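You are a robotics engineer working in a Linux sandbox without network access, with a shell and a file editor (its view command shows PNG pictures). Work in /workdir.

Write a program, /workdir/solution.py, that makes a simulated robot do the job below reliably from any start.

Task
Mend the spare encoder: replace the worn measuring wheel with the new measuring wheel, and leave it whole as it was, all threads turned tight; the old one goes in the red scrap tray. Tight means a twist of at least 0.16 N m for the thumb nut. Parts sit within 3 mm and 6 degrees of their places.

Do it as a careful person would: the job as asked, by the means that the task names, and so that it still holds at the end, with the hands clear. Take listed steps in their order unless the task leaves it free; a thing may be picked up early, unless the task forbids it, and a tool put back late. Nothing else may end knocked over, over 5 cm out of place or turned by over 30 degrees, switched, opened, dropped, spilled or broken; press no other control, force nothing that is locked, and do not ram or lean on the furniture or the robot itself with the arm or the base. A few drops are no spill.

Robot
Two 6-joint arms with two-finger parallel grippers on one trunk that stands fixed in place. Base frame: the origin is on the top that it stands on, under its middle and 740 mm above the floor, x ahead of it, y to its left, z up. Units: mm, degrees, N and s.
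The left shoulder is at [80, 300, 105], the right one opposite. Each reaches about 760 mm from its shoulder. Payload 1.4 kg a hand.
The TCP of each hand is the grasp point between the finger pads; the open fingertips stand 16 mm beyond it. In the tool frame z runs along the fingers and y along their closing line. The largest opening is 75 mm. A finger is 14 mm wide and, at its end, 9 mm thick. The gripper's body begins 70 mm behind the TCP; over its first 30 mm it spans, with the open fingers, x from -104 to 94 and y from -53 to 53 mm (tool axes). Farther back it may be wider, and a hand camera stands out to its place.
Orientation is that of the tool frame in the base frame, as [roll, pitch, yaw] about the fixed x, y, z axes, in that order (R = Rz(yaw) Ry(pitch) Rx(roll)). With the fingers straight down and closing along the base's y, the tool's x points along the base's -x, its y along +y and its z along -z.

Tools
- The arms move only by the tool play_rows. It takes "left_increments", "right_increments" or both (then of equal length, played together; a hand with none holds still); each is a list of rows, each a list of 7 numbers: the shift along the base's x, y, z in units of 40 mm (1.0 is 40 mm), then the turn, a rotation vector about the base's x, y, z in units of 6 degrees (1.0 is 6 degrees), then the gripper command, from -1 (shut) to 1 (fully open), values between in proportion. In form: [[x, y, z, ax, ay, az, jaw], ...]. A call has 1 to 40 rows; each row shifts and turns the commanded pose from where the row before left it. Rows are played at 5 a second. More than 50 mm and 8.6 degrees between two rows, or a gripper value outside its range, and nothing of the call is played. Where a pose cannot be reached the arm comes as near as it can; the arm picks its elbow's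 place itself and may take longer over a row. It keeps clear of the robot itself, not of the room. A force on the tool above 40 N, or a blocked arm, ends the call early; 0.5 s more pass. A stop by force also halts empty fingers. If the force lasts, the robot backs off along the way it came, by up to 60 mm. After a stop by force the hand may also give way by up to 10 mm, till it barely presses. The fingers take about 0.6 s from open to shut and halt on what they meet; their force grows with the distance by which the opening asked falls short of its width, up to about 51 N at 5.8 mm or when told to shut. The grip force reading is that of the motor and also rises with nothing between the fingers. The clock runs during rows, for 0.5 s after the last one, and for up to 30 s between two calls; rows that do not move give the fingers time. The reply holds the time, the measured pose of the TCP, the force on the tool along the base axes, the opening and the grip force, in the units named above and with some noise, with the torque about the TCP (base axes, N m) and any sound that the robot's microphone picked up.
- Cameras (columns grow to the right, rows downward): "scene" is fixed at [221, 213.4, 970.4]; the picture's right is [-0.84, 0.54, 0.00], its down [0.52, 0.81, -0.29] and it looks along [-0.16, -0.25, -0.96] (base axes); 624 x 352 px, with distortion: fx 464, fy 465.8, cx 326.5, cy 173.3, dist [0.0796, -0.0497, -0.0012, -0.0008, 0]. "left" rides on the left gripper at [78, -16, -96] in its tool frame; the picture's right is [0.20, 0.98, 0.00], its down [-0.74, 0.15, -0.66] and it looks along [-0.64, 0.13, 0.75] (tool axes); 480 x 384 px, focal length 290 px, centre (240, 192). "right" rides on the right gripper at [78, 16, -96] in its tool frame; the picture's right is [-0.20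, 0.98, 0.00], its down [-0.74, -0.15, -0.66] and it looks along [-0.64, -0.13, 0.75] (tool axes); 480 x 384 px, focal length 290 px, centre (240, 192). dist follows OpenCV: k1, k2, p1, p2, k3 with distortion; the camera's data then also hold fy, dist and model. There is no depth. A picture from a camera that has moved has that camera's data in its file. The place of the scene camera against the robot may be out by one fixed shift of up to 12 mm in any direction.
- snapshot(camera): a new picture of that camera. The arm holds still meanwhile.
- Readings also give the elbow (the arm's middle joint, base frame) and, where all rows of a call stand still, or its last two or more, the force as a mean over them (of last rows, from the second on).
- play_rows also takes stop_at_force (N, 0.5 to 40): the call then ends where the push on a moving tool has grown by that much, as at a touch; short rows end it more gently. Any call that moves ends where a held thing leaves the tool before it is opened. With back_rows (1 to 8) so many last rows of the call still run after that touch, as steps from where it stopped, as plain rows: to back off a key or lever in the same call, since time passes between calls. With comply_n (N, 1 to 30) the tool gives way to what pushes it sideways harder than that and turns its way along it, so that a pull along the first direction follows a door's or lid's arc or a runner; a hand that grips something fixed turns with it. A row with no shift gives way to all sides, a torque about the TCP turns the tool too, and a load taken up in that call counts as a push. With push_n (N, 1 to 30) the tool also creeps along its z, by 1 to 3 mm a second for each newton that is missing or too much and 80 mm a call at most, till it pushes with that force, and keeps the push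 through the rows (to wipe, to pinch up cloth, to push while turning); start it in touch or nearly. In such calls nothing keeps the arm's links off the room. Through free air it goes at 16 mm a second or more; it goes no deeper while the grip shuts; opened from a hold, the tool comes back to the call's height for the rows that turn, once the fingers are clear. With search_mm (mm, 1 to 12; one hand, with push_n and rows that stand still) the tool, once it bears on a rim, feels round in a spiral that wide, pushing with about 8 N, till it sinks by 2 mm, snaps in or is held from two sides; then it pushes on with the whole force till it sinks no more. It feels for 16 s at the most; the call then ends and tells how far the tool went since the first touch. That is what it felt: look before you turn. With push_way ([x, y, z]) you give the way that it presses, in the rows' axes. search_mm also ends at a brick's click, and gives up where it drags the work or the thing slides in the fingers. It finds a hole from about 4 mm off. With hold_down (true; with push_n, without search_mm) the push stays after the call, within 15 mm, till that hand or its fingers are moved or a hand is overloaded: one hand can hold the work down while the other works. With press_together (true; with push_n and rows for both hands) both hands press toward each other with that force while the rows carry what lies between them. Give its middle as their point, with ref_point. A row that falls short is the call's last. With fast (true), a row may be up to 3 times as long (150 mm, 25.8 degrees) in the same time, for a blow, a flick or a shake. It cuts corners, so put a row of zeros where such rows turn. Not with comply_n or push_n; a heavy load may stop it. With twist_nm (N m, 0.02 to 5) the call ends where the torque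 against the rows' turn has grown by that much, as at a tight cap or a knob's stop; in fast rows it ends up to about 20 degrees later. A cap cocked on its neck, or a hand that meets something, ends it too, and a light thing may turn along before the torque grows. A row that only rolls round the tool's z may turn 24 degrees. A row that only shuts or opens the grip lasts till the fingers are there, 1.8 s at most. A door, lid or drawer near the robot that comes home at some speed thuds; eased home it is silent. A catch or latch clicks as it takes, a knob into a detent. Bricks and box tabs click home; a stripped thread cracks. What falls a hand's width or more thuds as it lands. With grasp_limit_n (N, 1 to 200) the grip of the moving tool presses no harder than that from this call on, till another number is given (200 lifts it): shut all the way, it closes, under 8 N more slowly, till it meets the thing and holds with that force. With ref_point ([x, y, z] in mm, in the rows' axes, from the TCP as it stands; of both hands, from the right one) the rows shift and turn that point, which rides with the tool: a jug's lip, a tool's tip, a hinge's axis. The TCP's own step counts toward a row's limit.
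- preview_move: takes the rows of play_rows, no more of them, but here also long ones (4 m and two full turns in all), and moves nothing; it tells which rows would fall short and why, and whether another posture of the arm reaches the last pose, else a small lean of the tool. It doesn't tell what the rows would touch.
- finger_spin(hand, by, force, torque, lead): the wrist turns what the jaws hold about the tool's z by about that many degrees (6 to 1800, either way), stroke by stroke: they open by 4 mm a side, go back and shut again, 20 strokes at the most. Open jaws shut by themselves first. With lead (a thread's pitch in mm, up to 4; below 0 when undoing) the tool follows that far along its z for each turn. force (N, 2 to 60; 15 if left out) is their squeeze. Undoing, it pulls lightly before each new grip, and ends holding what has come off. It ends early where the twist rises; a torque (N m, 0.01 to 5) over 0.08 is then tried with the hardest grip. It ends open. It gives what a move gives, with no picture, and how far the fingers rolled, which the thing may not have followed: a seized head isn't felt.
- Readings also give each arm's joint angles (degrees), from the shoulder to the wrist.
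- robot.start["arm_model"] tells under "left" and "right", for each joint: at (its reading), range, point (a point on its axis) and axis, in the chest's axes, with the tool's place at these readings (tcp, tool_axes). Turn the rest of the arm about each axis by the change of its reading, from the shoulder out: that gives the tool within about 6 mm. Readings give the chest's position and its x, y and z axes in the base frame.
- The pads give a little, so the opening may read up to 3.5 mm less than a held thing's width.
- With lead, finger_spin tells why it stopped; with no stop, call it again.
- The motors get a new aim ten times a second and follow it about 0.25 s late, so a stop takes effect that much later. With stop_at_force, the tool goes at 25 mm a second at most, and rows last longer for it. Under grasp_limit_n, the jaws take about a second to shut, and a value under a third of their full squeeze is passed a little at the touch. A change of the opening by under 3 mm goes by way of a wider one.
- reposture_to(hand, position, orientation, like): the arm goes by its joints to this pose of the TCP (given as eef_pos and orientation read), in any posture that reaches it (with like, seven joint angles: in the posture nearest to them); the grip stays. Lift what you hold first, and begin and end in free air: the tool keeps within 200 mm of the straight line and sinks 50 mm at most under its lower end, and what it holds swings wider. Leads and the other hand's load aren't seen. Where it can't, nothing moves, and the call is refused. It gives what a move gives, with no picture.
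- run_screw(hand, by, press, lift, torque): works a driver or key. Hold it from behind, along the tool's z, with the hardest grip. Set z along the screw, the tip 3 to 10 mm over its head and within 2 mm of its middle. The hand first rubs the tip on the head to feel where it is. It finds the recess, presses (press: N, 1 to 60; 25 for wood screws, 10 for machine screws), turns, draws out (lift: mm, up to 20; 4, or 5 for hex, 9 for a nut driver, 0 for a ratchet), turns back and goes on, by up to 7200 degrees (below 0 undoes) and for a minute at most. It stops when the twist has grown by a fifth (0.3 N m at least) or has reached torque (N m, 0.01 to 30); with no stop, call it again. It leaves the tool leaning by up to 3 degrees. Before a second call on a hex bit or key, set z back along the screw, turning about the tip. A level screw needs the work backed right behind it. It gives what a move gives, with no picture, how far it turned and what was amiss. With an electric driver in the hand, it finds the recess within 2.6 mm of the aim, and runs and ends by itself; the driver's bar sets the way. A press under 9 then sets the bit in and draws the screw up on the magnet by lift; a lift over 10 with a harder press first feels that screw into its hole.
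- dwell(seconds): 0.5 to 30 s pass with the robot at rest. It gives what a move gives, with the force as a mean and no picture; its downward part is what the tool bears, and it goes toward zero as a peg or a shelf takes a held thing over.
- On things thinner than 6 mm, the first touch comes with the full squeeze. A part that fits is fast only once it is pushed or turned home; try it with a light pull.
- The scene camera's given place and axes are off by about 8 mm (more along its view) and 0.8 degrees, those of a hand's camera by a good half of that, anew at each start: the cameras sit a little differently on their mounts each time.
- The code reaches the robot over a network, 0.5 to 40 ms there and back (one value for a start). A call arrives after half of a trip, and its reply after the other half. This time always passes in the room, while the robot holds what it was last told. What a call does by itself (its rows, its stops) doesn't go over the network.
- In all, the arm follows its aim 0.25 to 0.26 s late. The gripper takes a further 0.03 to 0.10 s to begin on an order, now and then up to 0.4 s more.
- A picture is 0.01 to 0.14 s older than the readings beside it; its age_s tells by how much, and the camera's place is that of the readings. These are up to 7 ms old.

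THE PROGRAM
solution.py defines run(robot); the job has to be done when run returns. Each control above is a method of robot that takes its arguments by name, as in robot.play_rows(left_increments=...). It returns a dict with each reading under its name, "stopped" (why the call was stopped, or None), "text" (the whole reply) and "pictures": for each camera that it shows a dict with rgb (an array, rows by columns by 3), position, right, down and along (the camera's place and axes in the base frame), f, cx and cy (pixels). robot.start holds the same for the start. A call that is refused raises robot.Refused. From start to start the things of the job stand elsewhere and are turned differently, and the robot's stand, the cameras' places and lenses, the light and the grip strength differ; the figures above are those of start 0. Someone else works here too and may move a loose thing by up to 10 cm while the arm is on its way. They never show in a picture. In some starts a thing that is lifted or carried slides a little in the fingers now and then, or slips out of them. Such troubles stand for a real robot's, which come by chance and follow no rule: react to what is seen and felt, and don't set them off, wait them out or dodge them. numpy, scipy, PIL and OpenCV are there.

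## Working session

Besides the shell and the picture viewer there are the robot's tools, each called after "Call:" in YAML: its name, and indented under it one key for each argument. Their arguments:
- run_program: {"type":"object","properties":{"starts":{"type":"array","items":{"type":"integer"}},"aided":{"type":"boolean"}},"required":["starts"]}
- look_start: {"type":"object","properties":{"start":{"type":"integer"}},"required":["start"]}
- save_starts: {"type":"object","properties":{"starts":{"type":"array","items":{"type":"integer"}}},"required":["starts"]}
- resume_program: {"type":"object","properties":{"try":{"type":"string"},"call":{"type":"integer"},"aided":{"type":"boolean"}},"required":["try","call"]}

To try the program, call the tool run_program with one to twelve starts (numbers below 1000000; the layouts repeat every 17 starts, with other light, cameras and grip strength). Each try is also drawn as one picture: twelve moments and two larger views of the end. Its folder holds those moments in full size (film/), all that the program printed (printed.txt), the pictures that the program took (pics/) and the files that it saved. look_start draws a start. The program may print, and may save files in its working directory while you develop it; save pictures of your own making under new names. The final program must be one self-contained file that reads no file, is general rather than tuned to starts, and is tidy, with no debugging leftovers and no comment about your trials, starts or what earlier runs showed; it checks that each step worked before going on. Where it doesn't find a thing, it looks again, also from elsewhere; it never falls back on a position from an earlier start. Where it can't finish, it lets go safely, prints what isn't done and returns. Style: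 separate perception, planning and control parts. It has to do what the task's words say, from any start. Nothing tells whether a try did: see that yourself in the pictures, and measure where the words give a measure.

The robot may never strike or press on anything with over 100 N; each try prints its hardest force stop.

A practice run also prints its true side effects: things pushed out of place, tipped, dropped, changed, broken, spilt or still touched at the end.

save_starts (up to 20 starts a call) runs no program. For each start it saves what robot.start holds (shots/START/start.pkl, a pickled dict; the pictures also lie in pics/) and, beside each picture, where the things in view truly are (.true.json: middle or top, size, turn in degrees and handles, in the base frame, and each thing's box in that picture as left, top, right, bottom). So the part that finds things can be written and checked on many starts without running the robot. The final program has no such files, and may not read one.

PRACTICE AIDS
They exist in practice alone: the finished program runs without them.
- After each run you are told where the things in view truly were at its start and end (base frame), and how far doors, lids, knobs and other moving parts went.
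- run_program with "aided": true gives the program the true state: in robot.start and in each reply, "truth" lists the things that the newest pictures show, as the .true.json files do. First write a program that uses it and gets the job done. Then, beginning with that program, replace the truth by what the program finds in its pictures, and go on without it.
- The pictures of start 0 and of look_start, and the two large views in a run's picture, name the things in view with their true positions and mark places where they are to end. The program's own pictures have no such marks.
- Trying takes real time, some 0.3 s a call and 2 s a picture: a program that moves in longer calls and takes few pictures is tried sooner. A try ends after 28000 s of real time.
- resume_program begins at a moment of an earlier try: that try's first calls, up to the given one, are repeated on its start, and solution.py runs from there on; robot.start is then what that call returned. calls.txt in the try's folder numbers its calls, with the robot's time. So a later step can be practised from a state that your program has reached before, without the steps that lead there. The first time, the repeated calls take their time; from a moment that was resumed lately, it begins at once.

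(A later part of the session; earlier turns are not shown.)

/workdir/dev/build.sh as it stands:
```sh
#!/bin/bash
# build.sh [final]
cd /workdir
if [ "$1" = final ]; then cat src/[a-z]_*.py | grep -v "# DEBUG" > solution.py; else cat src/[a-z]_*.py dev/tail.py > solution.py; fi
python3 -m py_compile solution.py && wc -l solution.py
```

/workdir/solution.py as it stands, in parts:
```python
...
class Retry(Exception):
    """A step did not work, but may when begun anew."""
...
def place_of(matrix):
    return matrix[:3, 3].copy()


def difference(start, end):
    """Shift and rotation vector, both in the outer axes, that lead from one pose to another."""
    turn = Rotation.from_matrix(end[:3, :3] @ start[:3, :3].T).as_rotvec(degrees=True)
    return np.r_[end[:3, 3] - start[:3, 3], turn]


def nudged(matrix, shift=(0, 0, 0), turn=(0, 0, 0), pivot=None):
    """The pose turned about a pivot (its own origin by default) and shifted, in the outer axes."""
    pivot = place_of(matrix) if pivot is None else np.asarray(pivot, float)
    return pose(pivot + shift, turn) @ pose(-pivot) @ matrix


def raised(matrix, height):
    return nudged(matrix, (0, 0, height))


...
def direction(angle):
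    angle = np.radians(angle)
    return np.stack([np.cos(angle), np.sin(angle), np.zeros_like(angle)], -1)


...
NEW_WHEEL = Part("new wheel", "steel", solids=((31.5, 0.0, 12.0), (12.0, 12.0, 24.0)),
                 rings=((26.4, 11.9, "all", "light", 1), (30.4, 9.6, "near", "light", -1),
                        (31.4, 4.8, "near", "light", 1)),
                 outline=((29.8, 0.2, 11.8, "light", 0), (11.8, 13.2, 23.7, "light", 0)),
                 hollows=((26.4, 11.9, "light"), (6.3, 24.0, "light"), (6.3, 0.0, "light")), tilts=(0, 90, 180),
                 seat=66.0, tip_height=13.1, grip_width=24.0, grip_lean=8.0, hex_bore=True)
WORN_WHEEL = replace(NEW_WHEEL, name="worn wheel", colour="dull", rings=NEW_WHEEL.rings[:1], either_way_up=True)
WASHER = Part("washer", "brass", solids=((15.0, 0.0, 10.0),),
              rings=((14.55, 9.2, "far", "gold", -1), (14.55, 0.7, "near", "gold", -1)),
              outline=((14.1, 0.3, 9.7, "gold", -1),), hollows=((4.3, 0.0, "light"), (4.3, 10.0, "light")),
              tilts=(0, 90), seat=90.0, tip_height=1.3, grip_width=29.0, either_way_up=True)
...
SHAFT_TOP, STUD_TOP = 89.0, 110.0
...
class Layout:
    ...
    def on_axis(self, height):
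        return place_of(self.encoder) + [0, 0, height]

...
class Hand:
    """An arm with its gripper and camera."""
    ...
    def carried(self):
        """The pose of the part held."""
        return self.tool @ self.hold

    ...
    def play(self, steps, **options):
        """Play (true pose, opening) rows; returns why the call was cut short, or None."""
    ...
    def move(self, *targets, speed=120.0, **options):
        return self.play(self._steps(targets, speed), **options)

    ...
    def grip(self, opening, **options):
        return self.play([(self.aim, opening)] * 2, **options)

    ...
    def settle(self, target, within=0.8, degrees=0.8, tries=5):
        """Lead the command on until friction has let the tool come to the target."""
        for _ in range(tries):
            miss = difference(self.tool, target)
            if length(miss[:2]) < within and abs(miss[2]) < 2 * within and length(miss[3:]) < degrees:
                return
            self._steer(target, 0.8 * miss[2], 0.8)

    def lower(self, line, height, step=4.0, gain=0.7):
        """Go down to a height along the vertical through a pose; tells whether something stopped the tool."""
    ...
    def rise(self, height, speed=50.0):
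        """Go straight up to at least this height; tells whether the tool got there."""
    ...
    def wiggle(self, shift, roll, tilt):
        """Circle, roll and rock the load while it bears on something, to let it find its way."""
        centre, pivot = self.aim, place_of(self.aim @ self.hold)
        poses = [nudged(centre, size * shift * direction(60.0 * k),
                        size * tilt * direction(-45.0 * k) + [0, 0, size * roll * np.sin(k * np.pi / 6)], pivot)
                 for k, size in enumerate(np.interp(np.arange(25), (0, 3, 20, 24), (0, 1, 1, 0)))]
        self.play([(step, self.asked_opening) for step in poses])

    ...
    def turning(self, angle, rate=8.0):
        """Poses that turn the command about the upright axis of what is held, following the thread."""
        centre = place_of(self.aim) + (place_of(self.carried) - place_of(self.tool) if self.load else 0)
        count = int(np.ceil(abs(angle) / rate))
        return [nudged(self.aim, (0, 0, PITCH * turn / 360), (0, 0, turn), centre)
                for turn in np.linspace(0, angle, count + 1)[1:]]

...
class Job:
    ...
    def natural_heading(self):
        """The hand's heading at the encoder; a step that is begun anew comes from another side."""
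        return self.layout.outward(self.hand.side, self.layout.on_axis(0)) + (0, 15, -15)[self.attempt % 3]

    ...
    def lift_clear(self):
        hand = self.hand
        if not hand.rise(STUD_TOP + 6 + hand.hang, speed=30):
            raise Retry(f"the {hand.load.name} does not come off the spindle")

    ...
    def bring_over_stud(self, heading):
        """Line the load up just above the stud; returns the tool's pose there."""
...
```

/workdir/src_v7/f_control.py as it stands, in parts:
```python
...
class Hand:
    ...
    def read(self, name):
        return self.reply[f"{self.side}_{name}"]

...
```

View /workdir/dev/v.png

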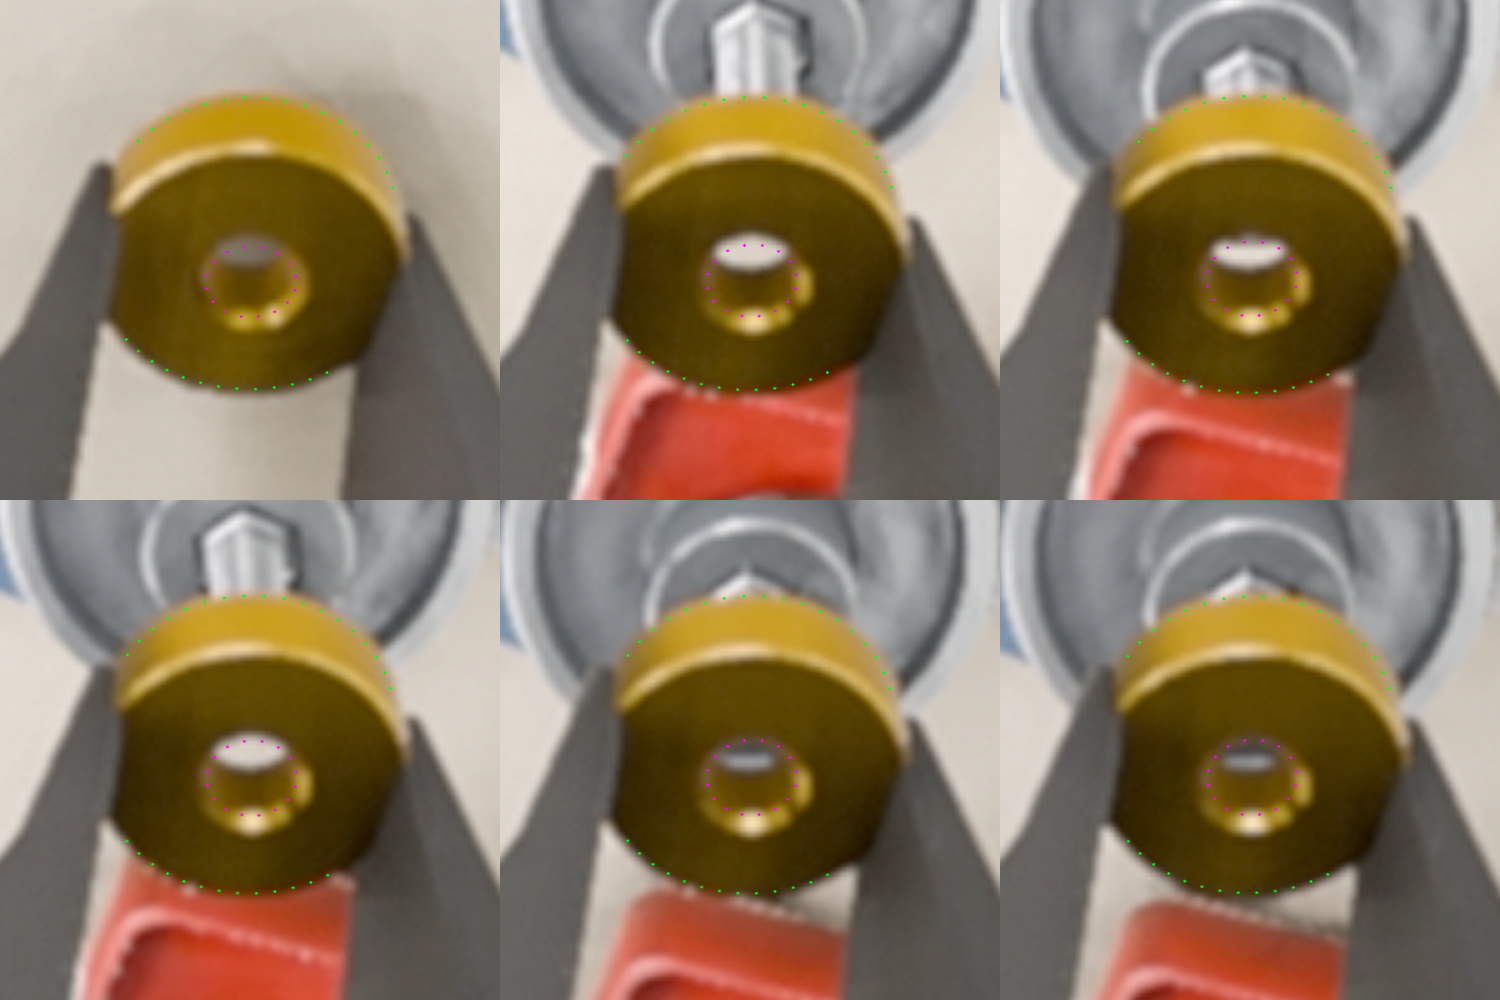

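```bash
cd /workdir && grep -l "search_mm" runs/*/calls.txt | head; grep -l "push_n" runs/*/calls.txt | head -3; for r in runs/036_* runs/038_* runs/042_*; do python3 - $r <<'EOF'
import sys,re
t=open(sys.argv[1]+'/trace.txt').read().split('\n')
idx=[i for i,l in enumerate(t) if l.startswith('## held washer')]
# last sequence
out=[]
start=None
for i,l in enumerate(t):
    if l.startswith('## held new'): start=i
for l in t[start:]:
    if l.startswith('## held washer'):
        m=re.findall(r'-?\d+\.?\d*',l); out.append(f"({m[2]},{m[4]},t{m[5]})")
    elif l.startswith('## gap') and out: out.append('G'+l.split()[2])
    elif l.startswith('## held thumb'): break
print(sys.argv[1][5:],' '.join(out[:9]), '...', out[-1])
EOF
done
```

```text
036_start322 (-0.8,17.8,t0.4) (-1.2,18.1,t1.5) (-0.9,17.9,t0.6) G-0.3 ... G-0.3
036_start360 (-2.8,15.7,t-0.3) (-2.9,15.8,t-0.2) (-3.,16.,t-0.) G-0.1 ... G-0.1
036_start361 (-3.2,16.2,t0.5) (-3.2,16.3,t0.7) (-3.,16.1,t-0.1) G0.0 ... G0.0
036_start362 (-0.7,16.4,t-0.7) (-1.,16.5,t1.4) (-0.9,16.4,t1.3) G0.4 ... G0.4
036_start363 (-1.9,15.2,t-0.1) (-2.,15.,t0.7) (-2.,15.1,t0.3) G0.9 ... G0.9
036_start364 (-5.1,17.4,t0.4) (-5.3,17.3,t2.1) (-5.4,17.4,t2.7) G-0.4 ... G-0.4
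036_start365 (-5.3,16.6,t-0.1) (-5.9,17.5,t0.5) (-6.,17.5,t1.2) G-2.1 ... G-2.1
036_start366 (-4.,18.,t1.) (-4.,18.2,t0.7) (-4.1,18.2,t0.8) G-1.0 ... G-1.0
036_start367 (-0.,17.1,t-0.4) (-0.2,17.3,t0.5) (-0.6,17.9,t2.3) G-1.3 ... G-1.3
036_start368 (-1.6,16.9,t0.5) (-1.8,17.,t1.) (-1.7,16.9,t0.7) G-0.3 ... G-0.3
036_start369 (-4.6,15.6,t0.5) (-4.5,15.5,t0.1) (-4.3,15.2,t0.3) G20.6 G0.4 ... G0.4
036_start370 (-2.6,16.6,t0.6) (-2.5,16.5,t0.1) (-2.5,16.6,t-0.2) G-1.2 ... G-1.2
038_start309 (-5.,15.7,t1.2) (-5.3,16.,t1.3) (-5.5,16.1,t1.7) G-0.4 ... G-0.4
038_start371 (-2.4,18.2,t-0.1) (-2.3,20.,t-2.2) (-2.2,19.8,t-2.3) G-0.3 ... G-0.3
038_start372 (-3.6,17.2,t-0.2) (-4.2,17.9,t0.6) (-4.1,17.8,t0.4) G-1.2 ... G-1.2
038_start373 (-2.1,16.3,t-0.2) (-2.1,15.9,t1.2) (-2.,16.1,t-0.3) G0.8 ... G0.8
038_start374 (-0.6,13.8,t-0.7) (0.1,15.7,t-6.1) (-0.4,16.2,t-5.3) G1.1 ... G1.1
038_start375 (-1.9,16.4,t-0.3) (-1.8,16.5,t-0.7) (-1.7,16.3,t-0.9) G-0.4 ... G-0.4
038_start376 (-3.3,17.3,t0.2) (-3.7,17.9,t0.4) (-3.5,17.7,t-0.3) G-0.0 ... G-0.0
038_start400 (-3.7,15.8,t0.8) (-3.9,15.9,t0.5) (-4.,16.1,t1.) G-0.6 ... G-0.6
038_start402 (1.2,18.7,t-0.9) (1.,18.9,t0.4) (0.9,19.1,t0.9) G-1.1 ... G-1.1
038_start404 (-1.9,16.9,t0.4) (-1.6,16.7,t0.2) (-1.6,16.7,t-0.6) G-1.6 ... G-1.6
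038_start405 (-4.1,17.,t0.2) (-3.8,16.5,t0.1) (-4.1,16.8,t0.4) G-0.3 ... G-0.3
038_start411 (-2.8,17.2,t0.) (-2.4,18.4,t-3.1) (-2.3,18.3,t-3.3) G0.6 ... G0.6
042_start377 (-3.6,15.4,t0.4) (-4.1,15.9,t0.4) (-4.2,16.1,t0.9) G23.1 G19.8 G19.8 (-4.3,16.2,t1.) (-4.2,16.,t0.8) G0.2 ... G0.2
042_start378 (-1.5,16.6,t0.7) (-1.6,16.7,t0.2) (-1.5,16.7,t0.2) G19.2 G19.0 (-1.5,16.7,t0.5) (-1.5,16.6,t0.) G-0.0 ... G-0.0
042_start379 (-1.1,16.4,t-0.4) (-0.3,15.7,t-3.1) (-1.,16.2,t-0.2) G20.0 G19.8 (-1.3,16.5,t1.4) (-1.5,16.7,t2.) G19.7 G0.2 ... G0.2
042_start381 (-2.1,19.2,t0.6) (-2.5,19.1,t3.9) (-2.6,19.3,t4.2) G18.7 G18.9 (-2.7,19.6,t3.6) (-2.6,19.3,t4.4) G-1.4 ... G-1.4
042_start382 (-0.7,19.5,t-0.3) (-1.4,20.5,t1.7) (-1.3,20.4,t2.2) G17.5 G17.2 (-1.7,20.9,t2.6) (-0.9,23.8,t-0.2) G-1.1 ... G-1.1
042_start383 (-3.2,15.9,t-0.1) (-3.6,16.2,t1.3) (-3.3,16.,t-0.6) G19.6 G19.5 (-3.6,16.1,t1.3) (-3.4,16.1,t-0.2) G0.4 ... G0.4
042_start384 (-2.9,18.3,t0.4) (-2.9,18.3,t0.7) (-2.8,18.1,t1.3) G18.3 G17.8 (-3.,18.2,t1.1) (-2.9,18.2,t1.4) G-1.2 ... G-1.2
042_start385 (0.6,18.4,t-0.8) (0.2,18.9,t0.5) (0.1,18.6,t3.) G18.5 G18.5 (0.,18.8,t3.5) (-0.3,19.4,t4.) G17.3 G17.1 ... G-2.5
042_start386 (-3.4,15.8,t-0.6) (-3.8,16.1,t1.1) (-3.5,15.8,t0.7) G20.0 G19.5 (-3.6,15.9,t1.) (-3.7,16.,t0.9) G-0.1 ... G-0.1
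042_start387 (-1.7,19.1,t-0.2) (-1.5,20.,t-2.7) (-1.7,20.2,t-2.4) G18.4 G18.3 (-1.4,19.8,t-2.8) (-1.5,20.,t-2.8) G0.1 ... G0.1
042_start388 (-0.4,17.6,t0.1) (-0.2,17.3,t0.3) (-0.3,17.5,t0.8) G18.4 G18.6 (0.,17.,t0.1) (0.1,17.,t-0.1) G19.5 G19.5 ... G0.1Traceback (most recent call last):
  File "<stdin>", line 14, in <module>
IndexError: list index out of range
```

```bash
cd /workdir && cat > dev/seek.py <<'EOF'

# experiment: the washer's first aim is off by 2.5 mm, and the robot's own search is used at the stall
_bring = Job.bring_over_stud; _n = {}
def _off(self, heading):
    line = _bring(self, heading); part = self.hand.load; _n[part] = _n.get(part, 0) + 1
    if part is WASHER and _n[part] == 1:
        line = nudged(line, 2.7 * direction(np.random.uniform(0, 360))); self.hand.settle(line)
    return line
Job.bring_over_stud = _off
_wiggle = Hand.wiggle
def _seek(self, *a):
    if self.load is WASHER and self.carried[2, 3] > STUD_TOP - 5:
        print("seek from", place_of(self.carried), difference(self.tool, self.aim))
        self.play([(self.aim, self.asked_opening)] * 2, push_n=4, search_mm=4, push_way=[0, 0, -1])
        print("seek to", place_of(self.carried), difference(self.tool, self.aim))
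        self.play([(self.aim, self.asked_opening)] * 2)
        print("rest at", place_of(self.carried), difference(self.tool, self.aim))
    else:
        _wiggle(self, *a)
Hand.wiggle = _seek
EOF
cat > dev/perch.py <<'EOF'

# injected faults: each wheel is let go once over the shaft, turned off its flats
_lift = Job.lift_off; _done = set()
def _perch(self, part):
    hand = self.hand
    hand.move(*hand.turning(np.random.uniform(14, 46)))
    hand.move(raised(hand.aim, SHAFT_TOP + np.random.uniform(4, 14) - hand.carried[2, 3]), speed=30)
    hand.load = None; hand.grip(45.0); hand.rise(170)
    raise Retry(f"the {part.name} was dropped on purpose")
def _lift_off(self, part):
    _lift(self, part)
    if part is WORN_WHEEL and part not in _done:
        _done.add(part); _perch(self, part)
Job.lift_off = _lift_off
_bring2 = Job.bring_over_stud
def _over(self, heading):
    line = _bring2(self, heading); part = self.hand.load
    if part is NEW_WHEEL and part not in _done:
        _done.add(part); _perch(self, part)
    return line
Job.bring_over_stud = _over
EOF
dev/build.sh; cat dev/seek.py dev/perch.py >> solution.py; python3 -m py_compile solution.py
```

```text
1992 solution.py
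```

Call:
run_program:
  starts: [380,385,389,390,391,392]
  aided: true

```text
start 380: the program ran to its end; ended at 1010 s after 772 calls; force stops 0; side effects: none; picture: runs/043_start380/film.png
truly, at the start (base frame, mm): new measuring wheel middle [122.0, 191.0, 12.0], turned -83.0 degrees; thumb nut middle [130.0, 30.0, 111.0], turned -90.0 degrees; worn measuring wheel middle [130.0, 30.0, 78.0], turned -90.0 degrees; red scrap tray top [222.0, -146.0, 4.0], turned -88.0 degrees; scrap tray middle [222.0, -146.0, 14.0], turned -88.0 degrees
truly, at the end (base frame, mm): new measuring wheel middle [130.0, 30.0, 78.0], turned -148.0 degrees; clamp washer middle [130.0, 31.0, 95.0], turned 83.0 degrees; thumb nut middle [130.0, 30.0, 111.0], turned 29.0 degrees; worn measuring wheel middle [225.0, -147.0, 16.0], turned -168.0 degrees; red scrap tray top [223.0, -146.0, 4.0], turned -88.0 degrees; scrap tray middle [223.0, -146.0, 14.0], turned -88.0 degrees
Setback: the washer slipped out of the fingers.
Setback: the washer slipped out of the fingers.
Setback: the worn wheel was dropped on purpose.
Setback: the new wheel slipped out of the fingers.
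Setback: the new wheel was dropped on purpose.
Setback: the washer does not go down the spindle.
Setback: the fingers did not get down to the washer.
Setback: the washer slipped out of the fingers.
Setback: the washer slipped out of the fingers.
Setback: the washer slipped out of the fingers.
Setback: the washer is not where it was.
Done: the new wheel is on, the thumb nut is tight and the worn wheel is in the tray.

start 385: the program ran to its end; ended at 932 s after 1343 calls; force stops 0; side effects: none; picture: runs/043_start385/film.png
truly, at the start (base frame, mm): new measuring wheel middle [217.0, 192.0, 12.0], turned -105.0 degrees; thumb nut middle [130.0, 30.0, 111.0], turned -90.0 degrees; worn measuring wheel middle [130.0, 30.0, 78.0], turned -90.0 degrees; red scrap tray top [222.0, -135.0, 4.0], turned -84.0 degrees; scrap tray middle [222.0, -135.0, 14.0], turned -84.0 degrees
truly, at the end (base frame, mm): new measuring wheel middle [130.0, 30.0, 78.0], turned -150.0 degrees; clamp washer middle [130.0, 30.0, 95.0], turned -68.0 degrees; thumb nut middle [130.0, 30.0, 111.0], turned 110.0 degrees; worn measuring wheel middle [221.0, -140.0, 16.0], turned -105.0 degrees; red scrap tray top [222.0, -135.0, 4.0], turned -84.0 degrees; scrap tray middle [222.0, -135.0, 14.0], turned -84.0 degrees
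Setback: the worn wheel was dropped on purpose.
Setback: the new wheel was dropped on purpose.
Setback: the washer has slid in the fingers.
Setback: the washer does not go down the spindle.
Setback: the thumb nut has slid in the fingers.
Done: the new wheel is on, the thumb nut is tight and the worn wheel is in the tray.

start 389: the program ran to its end; ended at 775 s after 641 calls; force stops 0; side effects: none; picture: runs/043_start389/film.png
truly, at the start (base frame, mm): new measuring wheel middle [101.0, 147.0, 12.0], turned -67.0 degrees; thumb nut middle [130.0, 30.0, 111.0], turned -90.0 degrees; worn measuring wheel middle [130.0, 30.0, 78.0], turned -90.0 degrees; red scrap tray top [219.0, -177.0, 4.0], turned -58.0 degrees; scrap tray middle [219.0, -177.0, 14.0], turned -58.0 degrees
truly, at the end (base frame, mm): new measuring wheel middle [130.0, 30.0, 78.0], turned -90.0 degrees; clamp washer middle [263.0, 62.0, 5.0], turned -94.0 degrees; thumb nut middle [212.0, 150.0, 11.0], turned -15.0 degrees; worn measuring wheel middle [227.0, -179.0, 16.0], turned -135.0 degrees; red scrap tray top [219.0, -177.0, 4.0], turned -58.0 degrees; scrap tray middle [219.0, -177.0, 14.0], turned -58.0 degrees
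Setback: the worn wheel was dropped on purpose.
Setback: the new wheel was dropped on purpose.
Setback: the washer is not where it was.
Setback: the washer does not go down the spindle.
Setback: the fingers did not get down to the washer.
Setback: the fingers did not get down to the washer.
Setback: the fingers did not get down to the washer.
Setback: the fingers did not get down to the washer.
Setback: the fingers did not get down to the washer.
Setback: the fingers did not get down to the washer.
Setback: the fingers did not get down to the washer.
Setback: the fingers did not get down to the washer.
Setback: the fingers did not get down to the washer.
Setback: the fingers did not get down to the washer.
Stopped: it failed 12 times.  Not done: refit the washer; tighten the thumb nut

start 390: the program ran to its end; ended at 798 s after 586 calls; force stops 0; side effects: none; picture: runs/043_start390/film.png
truly, at the start (base frame, mm): new measuring wheel middle [45.0, 153.0, 12.0], turned -36.0 degrees; clamp washer middle [130.0, 30.0, 95.0], turned -90.0 degrees; thumb nut middle [130.0, 30.0, 111.0], turned -90.0 degrees; worn measuring wheel middle [130.0, 30.0, 78.0], turned -90.0 degrees; red scrap tray top [167.0, -160.0, 4.0], turned -97.0 degrees; scrap tray middle [167.0, -160.0, 14.0], turned -97.0 degrees
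truly, at the end (base frame, mm): new measuring wheel middle [130.0, 30.0, 78.0], turned -90.0 degrees; clamp washer middle [261.0, 58.0, 5.0], turned -85.0 degrees; thumb nut middle [203.0, 148.0, 11.0], turned -6.0 degrees; worn measuring wheel middle [165.0, -156.0, 16.0], turned -130.0 degrees; red scrap tray top [167.0, -160.0, 4.0], turned -97.0 degrees; scrap tray middle [167.0, -160.0, 14.0], turned -97.0 degrees
Setback: the worn wheel was dropped on purpose.
Setback: the new wheel was dropped on purpose.
Setback: the washer is not where it was.
Setback: the washer does not come off the spindle.
Setback: the fingers did not get down to the washer.
Setback: the fingers did not get down to the washer.
Setback: the fingers did not get down to the washer.
Setback: the fingers did not get down to the washer.
Setback: the fingers did not get down to the washer.
Setback: the fingers did not get down to the washer.
Setback: the fingers did not get down to the washer.
Setback: the fingers did not get down to the washer.
Setback: the fingers did not get down to the washer.
Setback: the fingers did not get down to the washer.
Stopped: it failed 12 times.  Not done: refit the washer; tighten the thumb nut

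start 391: the program ran to its end; ended at 791 s after 584 calls; force stops 0; side effects: none; picture: runs/043_start391/film.png
truly, at the start (base frame, mm): new measuring wheel middle [151.0, 184.0, 12.0], turned -57.0 degrees; clamp washer middle [130.0, 30.0, 95.0], turned -90.0 degrees; thumb nut middle [130.0, 30.0, 111.0], turned -90.0 degrees; worn measuring wheel middle [130.0, 30.0, 78.0], turned -90.0 degrees; red scrap tray top [245.0, -165.0, 4.0], turned -91.0 degrees; scrap tray middle [245.0, -165.0, 14.0], turned -91.0 degrees
truly, at the end (base frame, mm): new measuring wheel middle [130.0, 30.0, 78.0], turned -29.0 degrees; clamp washer middle [267.0, 20.0, 5.0], turned -77.0 degrees; thumb nut middle [237.0, 116.0, 11.0], turned -5.0 degrees; worn measuring wheel middle [246.0, -170.0, 16.0], turned -148.0 degrees; red scrap tray top [245.0, -165.0, 4.0], turned -91.0 degrees; scrap tray middle [245.0, -165.0, 14.0], turned -91.0 degrees
Setback: the washer slipped out of the fingers.
Setback: the worn wheel was dropped on purpose.
Setback: the new wheel was dropped on purpose.
Setback: the washer does not go down the spindle.
Setback: the fingers did not get down to the washer.
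Setback: the fingers did not get down to the washer.
Setback: the fingers did not get down to the washer.
Setback: the fingers did not get down to the washer.
Setback: the fingers did not get down to the washer.
Setback: the fingers did not get down to the washer.
Setback: the fingers did not get down to the washer.
Setback: the fingers did not get down to the washer.
Setback: the fingers did not get down to the washer.
Setback: the fingers did not get down to the washer.
Setback: the fingers did not get down to the washer.
Stopped: it failed 12 times.  Not done: refit the washer; tighten the thumb nut

start 392: the program ran to its end; ended at 831 s after 594 calls; force stops 0; side effects: none; picture: runs/043_start392/film.png
truly, at the start (base frame, mm): new measuring wheel middle [198.0, 184.0, 12.0], turned -65.0 degrees; thumb nut middle [130.0, 30.0, 111.0], turned -90.0 degrees; worn measuring wheel middle [130.0, 30.0, 78.0], turned -90.0 degrees; red scrap tray top [190.0, -190.0, 4.0], turned -103.0 degrees; scrap tray middle [190.0, -190.0, 14.0], turned -103.0 degrees
truly, at the end (base frame, mm): new measuring wheel middle [130.0, 30.0, 78.0], turned -31.0 degrees; clamp washer middle [130.0, 30.0, 95.0], turned -98.0 degrees; thumb nut middle [240.0, 100.0, 11.0], turned -32.0 degrees; worn measuring wheel middle [198.0, -199.0, 16.0], turned 146.0 degrees; red scrap tray top [190.0, -190.0, 4.0], turned -103.0 degrees; scrap tray middle [190.0, -190.0, 14.0], turned -103.0 degrees
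Setback: the worn wheel was dropped on purpose.
Setback: the new wheel was dropped on purpose.
Setback: the washer does not come off the spindle.
Setback: the fingers did not get down to the thumb nut.
Setback: the fingers did not get down to the thumb nut.
Setback: the fingers did not get down to the thumb nut.
Setback: the fingers did not get down to the thumb nut.
Setback: the fingers did not get down to the thumb nut.
Setback: the fingers did not get down to the thumb nut.
Setback: the thumb nut is not where it was.
Setback: the thumb nut is not where it was.
Setback: the fingers did not get down to the thumb nut.
Setback: the fingers did not get down to the thumb nut.
Setback: the fingers did not get down to the thumb nut.
Setback: the fingers did not get down to the thumb nut.
Stopped: it failed 12 times.  Not done: tighten the thumb nut
```

```bash
cd /workdir && for s in 380 385 389 390 391 392; do echo == $s; grep -n -A4 "^## seek from" runs/043_start$s/trace.txt | cut -c1-420 | head -12; done
```

```text
== 380
555:## seek from [112.5  25.3 107.4] [ -1.1  -1.  -10.    0.3   0.3  -0. ]
556-436 _seek<slide_on<fit<persist t524.4 l d[0. 0. 0. 0. 0. 0.] p[114.5, 19.9, 128.6] o[-177.9, -0.8, 104.8] F[-0.4, -1.5, 9.4] Mz0.05 w28.0 g56.4 the left tool went since the first touch: [0.2, -0.6, -0.1]
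557-## seek to [112.9  24.7 106.5] [-1.5 -0.  -9.1 -0.9  0.2  0. ]
558-437 _seek<slide_on<fit<persist t525.3 l d[0. 0. 0. 0. 0. 0.] p[114.4, 19.8, 128.6] o[-177.9, -0.8, 104.8] F[-0.1, -0.7, 9.3] Mz0.0 w28.0 g57.1 
559-## rest at [112.8  24.6 106.5] [-1.4  0.1 -9.1 -0.9  0.2  0. ]
--
561:## seek from [112.8  24.6 106.5] [-1.4  0.1 -9.1 -0.9  0.2  0. ]
562-438 _seek<slide_on<fit<persist t542.0 l d[0. 0. 0. 0. 0. 0.] p[114.2, 19.1, 128.6] o[-177.8, -0.6, 104.5] F[0.6, 0.2, 8.6] Mz0.03 w28.0 g56.8 the left tool went since the first touch: [0.1, -0.6, 0.0]
563-## seek to [112.6  23.9 106.5] [-1.2  0.8 -9.1 -0.7  0.2  0.4]
564-439 _seek<slide_on<fit<persist t543.0 l d[0. 0. 0. 0. 0. 0.] p[114.1, 19.1, 128.6] o[-177.8, -0.6, 104.5] F[1.5, 1.1, 7.5] Mz0.04 w28.0 g57.2 
565-## rest at [112.5  23.9 106.5] [-1.1  0.8 -9.1 -0.7  0.2  0.4]
--
== 385
968:## seek from [114.5  21.8 107.6] [ 1.3  1.2 -9.4  0.2 -0.3  0.2]
969-875 _seek<slide_on<fit<persist t480.6 l d[0. 0. 0. 0. 0. 0.] p[132.6, 40.0, 130.5] o[-178.8, -4.5, 120.0] F[-0.3, 2.6, 6.0] Mz0.02 w28.4 g55.3 the left tool went since the first touch: [-0.4, -0.5, 0.1]
970-## seek to [114.2  21.3 107.7] [ 1.3  2.1 -9.5 -1.  -1.3  0.7]
971-876 _seek<slide_on<fit<persist t481.5 l d[0. 0. 0. 0. 0. 0.] p[132.7, 40.0, 130.5] o[-178.8, -4.5, 120.0] F[-0.9, 2.6, 6.2] Mz0.03 w28.4 g55.7 
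972-## rest at [114.3  21.3 107.7] [ 1.2  2.1 -9.5 -1.  -1.3  0.7]
--
997:## seek from [116.8  16.5 107.3] [-4.9 13.3 -2.   0.1 -0.1  0.4]
998-894 _seek<slide_on<fit<persist t510.7 l d[0. 0. 0. 0. 0. 0.] p[132.5, 33.7, 130.4] o[-179.5, -6.1, 120.2] F[0.7, 4.0, 5.1] Mz-0.02 w28.4 g55.3 the left tool went since the first touch: [-0.4, -0.3, 0.0]
999-## seek to [114.9  15.5 107.2] [-3.3 14.8 -1.9 -1.5 -1.2  0.6]
1000-895 _seek<slide_on<fit<persist t511.6 l d[0. 0. 0. 0. 0. 0.] p[132.5, 33.6, 130.4] o[-179.5, -6.1, 120.2] F[-0.2, 4.2, 6.3] Mz0.01 w28.4 g55.6 
1001-## rest at [114.9  15.4 107.2] [-3.3 14.9 -1.9 -1.5 -1.2  0.6]
== 389
396:## seek from [141.   24.  109.4] [-0.5 -5.8 -4.2  0.7  0.8  0.4]
397-306 _seek<slide_on<fit<persist t432.2 l d[0. 0. 0. 0. 0. 0.] p[130.1, 37.6, 131.4] o[177.7, -1.4, 121.8] F[4.0, 1.1, 7.9] Mz-0.04 w28.5 g51.4 the left tool went since the first touch: [0.7, -0.3, 0.3]
398-## seek to [140.3  23.7 109.4] [ 0.7 -5.  -4.2 -0.9  2.2  0.7]
399-307 _seek<slide_on<fit<persist t433.1 l d[0. 0. 0. 0. 0. 0.] p[130.0, 37.5, 131.4] o[177.7, -1.4, 121.8] F[2.3, 1.1, 6.8] Mz-0.03 w28.5 g51.4 
400-## rest at [140.2  23.6 109.4] [ 0.8 -4.9 -4.2 -0.9  2.2  0.7]
--
419:## seek from [138.   24.  108.9] [ 8.1  7.8  4.7  0.5  1.  -0.3]
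420-319 _seek<slide_on<fit<persist t458.3 l d[0. 0. 0. 0. 0. 0.] p[127.7, 38.5, 131.2] o[179.7, -1.4, 122.1] F[-0.3, 0.7, 8.2] Mz-0.09 w28.5 g51.4 the left tool went since the first touch: [-0.1, -0.6, 0.1]
421-## seek to [136.2  23.1 108.7] [ 9.8  9.1  4.8 -0.6  0.9 -0.3]
422-320 _seek<slide_on<fit<persist t459.2 l d[0. 0. 0. 0. 0. 0.] p[127.7, 38.5, 131.2] o[179.7, -1.4, 122.1] F[0.2, -0.3, 8.5] Mz-0.12 w28.5 g51.1 
423-## rest at [136.2  23.1 108.7] [ 9.8  9.1  4.8 -0.6  0.9 -0.3]
== 390
423:## seek from [128.3  22.6 110.9] [-2.4  1.8  3.9 -0.1  1.4 -2.5]
424-324 _seek<slide_on<fit<persist t496.8 l d[0. 0. 0. 0. 0. 0.] p[124.2, 19.3, 128.5] o[-179.0, 2.2, 120.9] F[1.0, 2.9, 8.3] Mz0.03 w28.3 g55.5 the left tool went since the first touch: [0.1, -0.3, -0.1]
425-## seek to [128.4  22.2 110. ] [-2.7  2.4  4.7 -1.   0.6 -2. ]
426-325 _seek<slide_on<fit<persist t497.8 l d[0. 0. 0. 0. 0. 0.] p[124.2, 19.2, 128.5] o[-179.0, 2.2, 120.9] F[0.2, 2.4, 7.1] Mz0.05 w28.3 g55.6 
427-## rest at [128.4  22.1 110. ] [-2.7  2.5  4.7 -1.   0.6 -2. ]
--
450:## seek from [125.9  21.4 110.1] [-1.3 13.5 12.9 -0.4  0.9 -2.6]
451-341 _seek<slide_on<fit<persist t525.5 l d[0. 0. 0. 0. 0. 0.] p[120.8, 17.0, 128.6] o[-179.8, 2.8, 121.1] F[2.3, 2.0, 6.2] Mz0.08 w28.3 g54.7 the left tool went since the first touch: [0.4, -0.3, -0.1]
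452-## seek to [125.4  20.7 109.6] [-0.7 14.5 13.4 -1.6  1.2 -1.9]
453-342 _seek<slide_on<fit<persist t526.4 l d[0. 0. 0. 0. 0. 0.] p[120.8, 16.9, 128.6] o[-179.8, 2.8, 121.1] F[1.4, 2.1, 7.1] Mz0.01 w28.3 g55.0 
454-## rest at [125.4  20.6 109.6] [-0.7 14.6 13.4 -1.6  1.2 -1.9]
== 391
374:## seek from [134.6  23.5 108.6] [-6.3  5.6  1.7 -0.4 -0.8 -0.6]
375-288 _seek<slide_on<fit<persist t483.3 l d[0. 0. 0. 0. 0. 0.] p[125.5, 28.2, 130.4] o[-178.5, 0.3, 105.0] F[1.5, 1.2, 8.5] Mz-0.04 w27.0 g51.0 the left tool went since the first touch: [0.1, -0.4, 0.0]
376-## seek to [133.3  22.7 108.4] [-5.   6.7  1.9 -1.5 -0.7 -0.4]
377-289 _seek<slide_on<fit<persist t484.2 l d[0. 0. 0. 0. 0. 0.] p[125.4, 28.2, 130.4] o[-178.5, 0.3, 105.0] F[1.0, 1.8, 8.9] Mz-0.07 w27.0 g50.6 
378-## rest at [133.2  22.7 108.4] [-4.9  6.7  1.9 -1.5 -0.7 -0.4]
== 392
374:## seek from [116.7  37.2 108.4] [-2.8  0.1  1.5 -1.   0.9 -1.2]
375-294 _seek<slide_on<fit<persist t483.2 l d[0. 0. 0. 0. 0. 0.] p[135.5, 40.7, 131.8] o[178.6, -4.2, 106.4] F[0.5, 0.4, 10.2] Mz-0.01 w26.5 g58.3 the left tool went since the first touch: [0.1, -0.4, 0.1]
376-## seek to [116.2  36.6 108.3] [-2.5  1.   1.5 -2.1  0.5 -1.2]
377-295 _seek<slide_on<fit<persist t484.1 l d[0. 0. 0. 0. 0. 0.] p[135.4, 40.6, 131.8] o[178.6, -4.2, 106.4] F[0.2, 0.7, 9.2] Mz-0.03 w26.5 g58.1 
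378-## rest at [116.1  36.5 108.3] [-2.4  1.1  1.5 -2.1  0.5 -1.2]
--
402:## seek from [119.   35.2 107.6] [-3.8 13.6 11.3 -1.   0.9 -1.1]
403-312 _seek<slide_on<fit<persist t512.4 l d[0. 0. 0. 0. 0. 0.] p[138.0, 39.7, 131.7] o[178.2, -4.8, 106.3] F[1.8, 3.4, 7.4] Mz-0.09 w26.5 g58.1 the left tool went since the first touch: [0.6, -0.2, 0.0]
404-## seek to [117.8  35.  107.8] [-2.6 14.2 11.  -2.5  1.3 -1. ]
405-313 _seek<slide_on<fit<persist t513.3 l d[0. 0. 0. 0. 0. 0.] p[138.0, 39.7, 131.7] o[178.2, -4.7, 106.3] F[0.8, 2.9, 6.8] Mz-0.09 w26.5 g57.8 
406-## rest at [117.9  35.  107.8] [-2.6 14.2 11.  -2.4  1.3 -1. ]
```

```bash
cd /workdir && for s in 380 385 389 390 391 392; do echo == $s; awk '/dropped on purpose/{n=16} n>0 && /^##|look/{print substr($0,1,260); n--}' runs/043_start$s/trace.txt | sed 's/look<[^ ]* //; s/; thumb[^;]*//; s/; clamp[^;]*//'; done | head -150
```

```text
== 380
## Setback: the worn wheel was dropped on purpose.
216 left new m [122, 191, 12] y-83 t0; worn  [130, 30, 78] y-90 t0
## fix [-2.2  8.1 -5.1  3.5 -1.8 -0.5] 0.96 98
## spindle worn wheel [ 0.1 -0.1 -0.1 -0.1 -0.1  0. ] 1.0 45
221 right new m [122, 191, 12] y-83 t0; worn  [130, 30, 78] y-90 t0
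## fix [-22.7   8.4  -2.6   1.7   0.4   1.9] 0.92 71
226 right new m [122, 191, 12] y-83 t0; worn  [130, 30, 78] y-90 t0
## fix [-23.6   8.4  -3.3   1.9   0.6   2. ] 0.84 89
## miss [ 0.5 -0.2  0.5  0.1 -0.2 -0.3] 0.0
## hover right [ 214.3 -149.5   33.5] heading 0 lean 8 rank 0
235 right new m [122, 191, 12] y-83 t0; worn  [234, -148, 104] y-167 t1
## held worn wheel 1.0 33 [ 2.8 -0.  28.8] [-8.1  0.1]
## bore in hand 0.3 18.5
## spot scrap tray [ 207.9 -142.7    0. ] 0.72
## set down [ 208.1 -142.     0.7] 0
255 right new m [122, 191, 12] y-83 t0; worn  [225, -147, 16] y-168 t0
## Setback: the new wheel was dropped on purpose.
397 left new m [130, 30, 78] y-150 t0; worn  [225, -147, 16] y-168 t0
## fix [-1.9  8.  -5.2  3.6 -2.  -0.2] 0.95 95
## spindle new wheel [ 0.  -0.2 -0.3 -0.1  0.   0. ] 0.9 75
## hover left [246.2  61.8  17.3] heading 0 lean 0 rank 0
400 left new m [130, 30, 78] y-150 t0; worn  [225, -147, 16] y-168 t0
## table washer [249.5  64.3  -7.2] 0 57 0.92 44
## hover left [249.5  64.3  10.2] heading 0 lean 0 rank 0
406 left new m [130, 30, 78] y-150 t0; worn  [225, -147, 16] y-168 t0
## table washer [248.6  63.7  -5.6] 0 44 0.98 47
## miss [-0.7  0.2 -0.6  0.1  0.2  0.1] 7.6
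420 left new m [130, 30, 78] y-150 t0; worn  [225, -147, 16] y-168 t0
## held washer 0.97 30 [-2.7  0.3 18.9] [ 0.5 -0.2]
423 left new m [130, 30, 78] y-150 t0; worn  [225, -147, 16] y-168 t0
## held washer 0.9 26 [-2.7  0.1 18.8] [1.9 0.4]
## fix [-2.   6.5 -3.   3.7 -1.9 -0.6] 0.99 137
== 385
## Setback: the worn wheel was dropped on purpose.
184 left new m [217, 192, 12] y-105 t0; worn  [130, 29, 98] y-42 t4
## fix [-17.8 -19.7  -0.9  -0.6  -2.1  -1. ] 0.91 58
## spindle worn wheel [ 0.1  0.1 20.3 -0.  -0.1 -0. ] 0.75 36
189 right new m [217, 192, 12] y-105 t0; worn  [130, 29, 98] y-42 t4
## fix [-12.5 -14.   -4.3  -1.4  -0.4   0.7] 0.83 29
192 right new m [217, 192, 12] y-105 t0; worn  [130, 29, 98] y-42 t4
## fix [-11.4 -17.1  -5.4  -0.4   0.1   0. ] 0.86 65
## miss [ 1.  -0.3  1.4  0.1 -0.1 -0.2] 0.0
## hover right [ 208.  -145.6   30.8] heading 0 lean 8 rank 0
201 right new m [217, 192, 12] y-105 t0; worn  [216, -130, 97] y-104 t7
## held worn wheel 1.0 39 [ 3.7 -0.1 35.9] [0.8 0.2]
## bore in hand -0.3 19.9
## spot scrap tray [ 213.2 -149.6    0. ] 0.71
## set down [ 213.8 -147.6   -6.5] 9
220 right new m [217, 192, 12] y-105 t0; worn  [221, -140, 16] y-105 t0
## Setback: the new wheel was dropped on purpose.
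251 left new m [130, 30, 78] y-150 t0; worn  [221, -140, 16] y-105 t0
## fix [-18.1 -18.6  -1.2  -0.9  -2.8  -0.8] 0.94 118
## spindle new wheel [ 0.  -0.1 -0.   0.   0.1 -0. ] 0.96 82
## hover left [250.5  -6.6  17.3] heading 0 lean 0 rank 0
254 left new m [130, 30, 78] y-150 t0; worn  [221, -140, 16] y-105 t0
## table washer [250.6  -4.7  -2.2] 0 -20 0.9 43
## hover left [250.5  -4.7  15.2] heading 0 lean 0 rank 0
259 left new m [130, 30, 78] y-150 t0; worn  [221, -140, 16] y-105 t0
## table washer [249.6  -4.7  -1. ] 0 -137 0.96 46
## miss [ 0.8 -0.8 -1.1 -0.  -0.2 -0.4] 9.5
273 left new m [130, 30, 78] y-150 t0; worn  [221, -140, 16] y-105 t0
## held washer 0.93 28 [-1.7  0.7 19.8] [ 0.7 -0.9]
276 left new m [130, 30, 78] y-150 t0; worn  [221, -140, 16] y-105 t0
## held washer 0.97 29 [-2.   0.6 19.7] [ 4.4 -1.1]
## fix [-17.7 -19.4  -3.9  -1.   -2.5  -1.1] 0.97 138
== 389
## Setback: the worn wheel was dropped on purpose.
184 left new m [101, 147, 12] y-67 t0; worn  [130, 30, 98] y-53 t1
## fix [  5.7 -10.6  -2.5  -0.1  -1.4  -2.4] 0.96 55
## spindle worn wheel [-0.3 -0.1 20.  -0.1 -0.  -0. ] 1.0 48
189 right new m [101, 147, 12] y-67 t0; worn  [130, 30, 98] y-53 t1
## fix [11.9 -7.8 -6.  -2.3 -3.6 -0.6] 0.87 27
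192 right new m [101, 147, 12] y-67 t0; worn  [130, 30, 98] y-53 t1
## fix [ 13.1 -10.   -5.3  -1.7  -3.7  -1. ] 0.85 57
## miss [ 0.9 -0.1 -0.3  0.1 -0.  -0.1] 0.0
## hover right [ 228.3 -184.7   34. ] heading 0 lean 8 rank 0
200 right new m [101, 147, 12] y-67 t0; worn  [218, -174, 105] y-135 t1
## held worn wheel 1.0 37 [ 3.1 -0.1 30.5] [-7.1  0.3]
## bore in hand 22.7 21.5
## spot scrap tray [ 239.1 -183.     0. ] 0.72
## set down [ 239.5 -183.5   -2.4] 3
221 right new m [101, 147, 12] y-67 t0; worn  [227, -179, 16] y-135 t0
## Setback: the new wheel was dropped on purpose.
252 left new m [130, 30, 78] y-90 t0; worn  [227, -179, 16] y-135 t0
## fix [  6.5 -11.   -2.    0.1  -1.1  -2.4] 0.9 103
## spindle new wheel [-0.  -0.  -0.1  0.1  0.1  0. ] 0.93 77
## hover left [267.8  63.2  17.3] heading 0 lean 0 rank 0
255 left new m [130, 30, 78] y-90 t0; worn  [227, -179, 16] y-135 t0
## table washer [267.8  63.2   0. ] 0 0 0.0 0
## spot washer [223.9  33.7   0. ] 0.98
## Setback: the washer is not where it was.
## hover left [227.5  34.7  18.8] heading -106 lean 22 rank 0
258 left new m [130, 30, 78] y-90 t0; worn  [227, -179, 16] y-135 t0
## spot washer [212.   32.8   0. ] 0.46
## hover left [212.   32.8  17.3] heading 45 lean 0 rank 0
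261 left new m [130, 30, 78] y-90 t0; worn  [227, -179, 16] y-135 t0
## spot washer [214.9  24.7   0. ] 0.98
## lying washer [(22, 9, -32), (22, 9, -11), (22, 9, -37), (22, 9, -35), (22, 10, 28), (21, 171, -157), (20, 172, -153)] [217.   31.8   3. ] [np.float64(0.7)]
== 390
## Setback: the worn wheel was dropped on purpose.
198 left new m [45, 153, 12] y-36 t0; worn  [130, 30, 78] y-90 t0
## fix [ 2.6  6.1 -5.   2.6  0.8  0.6] 0.96 102
## spindle worn wheel [-0.   0.   0.1 -0.  -0.  -0. ] 1.0 44
203 right new m [45, 153, 12] y-36 t0; worn  [130, 30, 78] y-90 t0
## fix [-10.7   5.2  -4.1   0.6  -2.2  -0.2] 0.95 79
208 right new m [45, 153, 12] y-36 t0; worn  [130, 30, 78] y-90 t0
## fix [-10.8   3.4  -4.6   0.4  -2.5   0.1] 0.91 105
## miss [ 0.2  0.3  0.8  0.2  0.1 -0.3] 0.0
## hover right [ 167.7 -164.2   33.1] heading 30 lean 8 rank 0
216 right new m [45, 153, 12] y-36 t0; worn  [175, -155, 106] y-129 t1
## held worn wheel 1.0 33 [ 2.1  0.  29.1] [-7.8 -0.3]
## bore in hand 0.2 19.5
## spot scrap tray [ 158.6 -156.     0. ] 0.93
## set down [ 159.6 -154.9   -1.2] 0
237 right new m [45, 153, 12] y-36 t0; worn  [165, -156, 16] y-130 t0
## Setback: the new wheel was dropped on purpose.
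270 left new m [130, 30, 78] y-90 t0; worn  [165, -156, 16] y-130 t0
## fix [ 2.8  5.9 -4.8  2.7  0.8  0.7] 0.89 108
## spindle new wheel [ 0.1 -0.1 -0.1 -0.1  0.1  0. ] 0.93 77
## hover left [254.8  71.2  17.3] heading 0 lean 0 rank 0
273 left new m [130, 30, 78] y-90 t0; worn  [165, -156, 16] y-130 t0
## table washer [254.   74.6  -1.8] 0 57 0.96 46
## hover left [254.   74.6  15.5] heading 0 lean 0 rank 0
278 left new m [130, 30, 78] y-90 t0; worn  [165, -156, 16] y-130 t0
## table washer [254.   74.6  -1.8] 0 0 0.0 0
## spot washer [325.  93.   0.] 0.9
## Setback: the washer is not where it was.
## hover left [325.   93.   17.3] heading 0 lean 0 rank 0
283 left new m [130, 30, 78] y-90 t0; worn  [165, -156, 16] y-130 t0
## spot washer [329.4  90.4   0. ] 0.97
## hover left [329.4  90.4  17.3] heading -45 lean 0 rank 0
== 391
## Setback: the worn wheel was dropped on purpose.
189 left new m [151, 184, 12] y-57 t0; worn  [131, 29, 98] y-61 t5
## fix [ 6.5 -4.4 -3.9  0.4 -1.1 -0.8] 0.92 46
## spindle worn wheel [-0.2  0.3 19.4 -0.2 -0.1 -0. ] 0.73 35
194 right new m [151, 184, 12] y-57 t0; worn  [131, 29, 98] y-61 t5
## fix [-2.7 -0.5 -2.8  2.3 -0.3 -2.7] 0.85 34
197 right new m [151, 184, 12] y-57 t0; worn  [131, 29, 98] y-61 t5
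## fix [-2.3 -1.2 -3.7  2.1 -0.7 -3.5] 0.89 68
## miss [ 0.4 -0.3  1.5  0.2 -0.3 -0.1] 0.0
## hover right [ 255.7 -171.9   32.6] heading 0 lean 8 rank 0
205 right new m [151, 184, 12] y-57 t0; worn  [252, -163, 104] y-147 t6
## held worn wheel 1.0 37 [ 4.2  0.1 28.5] [-1.8 -0.3]
## bore in hand 30.9 16.9
## spot scrap tray [ 251.2 -171.8    0. ] 0.78
## set down [ 250.6 -173.    -3.3] 7
225 right new m [151, 184, 12] y-57 t0; worn  [246, -170, 16] y-148 t0
## Setback: the new wheel was dropped on purpose.
```

```bash
cd /workdir && cat > dev/feel.py <<'EOF'

# experiment: trials of ways to feel for the stud with a washer that is aimed badly
_slide = Job.slide_on; _did = []
def _circles(hand, radii, lift=0):
    centre, start = raised(hand.aim, lift), hand.height
    for radius in radii:
        path = []
        for a in range(0, 361, 90):
            hand.move(*(nudged(centre, radius * direction(float(b))) for b in (a - 45, a)), speed=40)
            path.append(place_of(hand.carried).round(1).tolist())
            if start - hand.height > 2.5: break
        print("circle", radius, path)
        if start - hand.height > 2.5: break
    hand.move(centre)
def _trials(self):
    hand, part = self.hand, self.hand.load
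    if part is WASHER and not _did:
        _did.append(1)
        for k in range(9):
            line = self.bring_over_stud(self.natural_heading())
            off = np.random.uniform(2.0, 3.2) * direction(np.random.uniform(0, 360))
            line = nudged(line, off); hand.settle(line)
            hand.lower(line, 102 + hand.hang, gain=0.5)
            h0, at = hand.carried[2, 3], place_of(hand.carried) - self.layout.on_axis(0)
            if h0 > 105:
                if k % 3 == 0: _circles(hand, (5, 7, 9))
                elif k % 3 == 1: _circles(hand, (5, 7, 9), 3)
                else: hand.wiggle(8, 5, 1.5)
                hand.lower(line, 102 + hand.hang, gain=0.0)
            print("trial", k % 3, off[:2], at, "->", place_of(hand.carried) - self.layout.on_axis(0), "IN" if hand.carried[2, 3] < 105 else "out", "direct" if h0 <= 105 else "")
            self.lift_clear()
    return _slide(self)
Job.slide_on = _trials
EOF
dev/build.sh; cat dev/feel.py >> solution.py; python3 -m py_compile solution.py
```

```text
1992 solution.py
```

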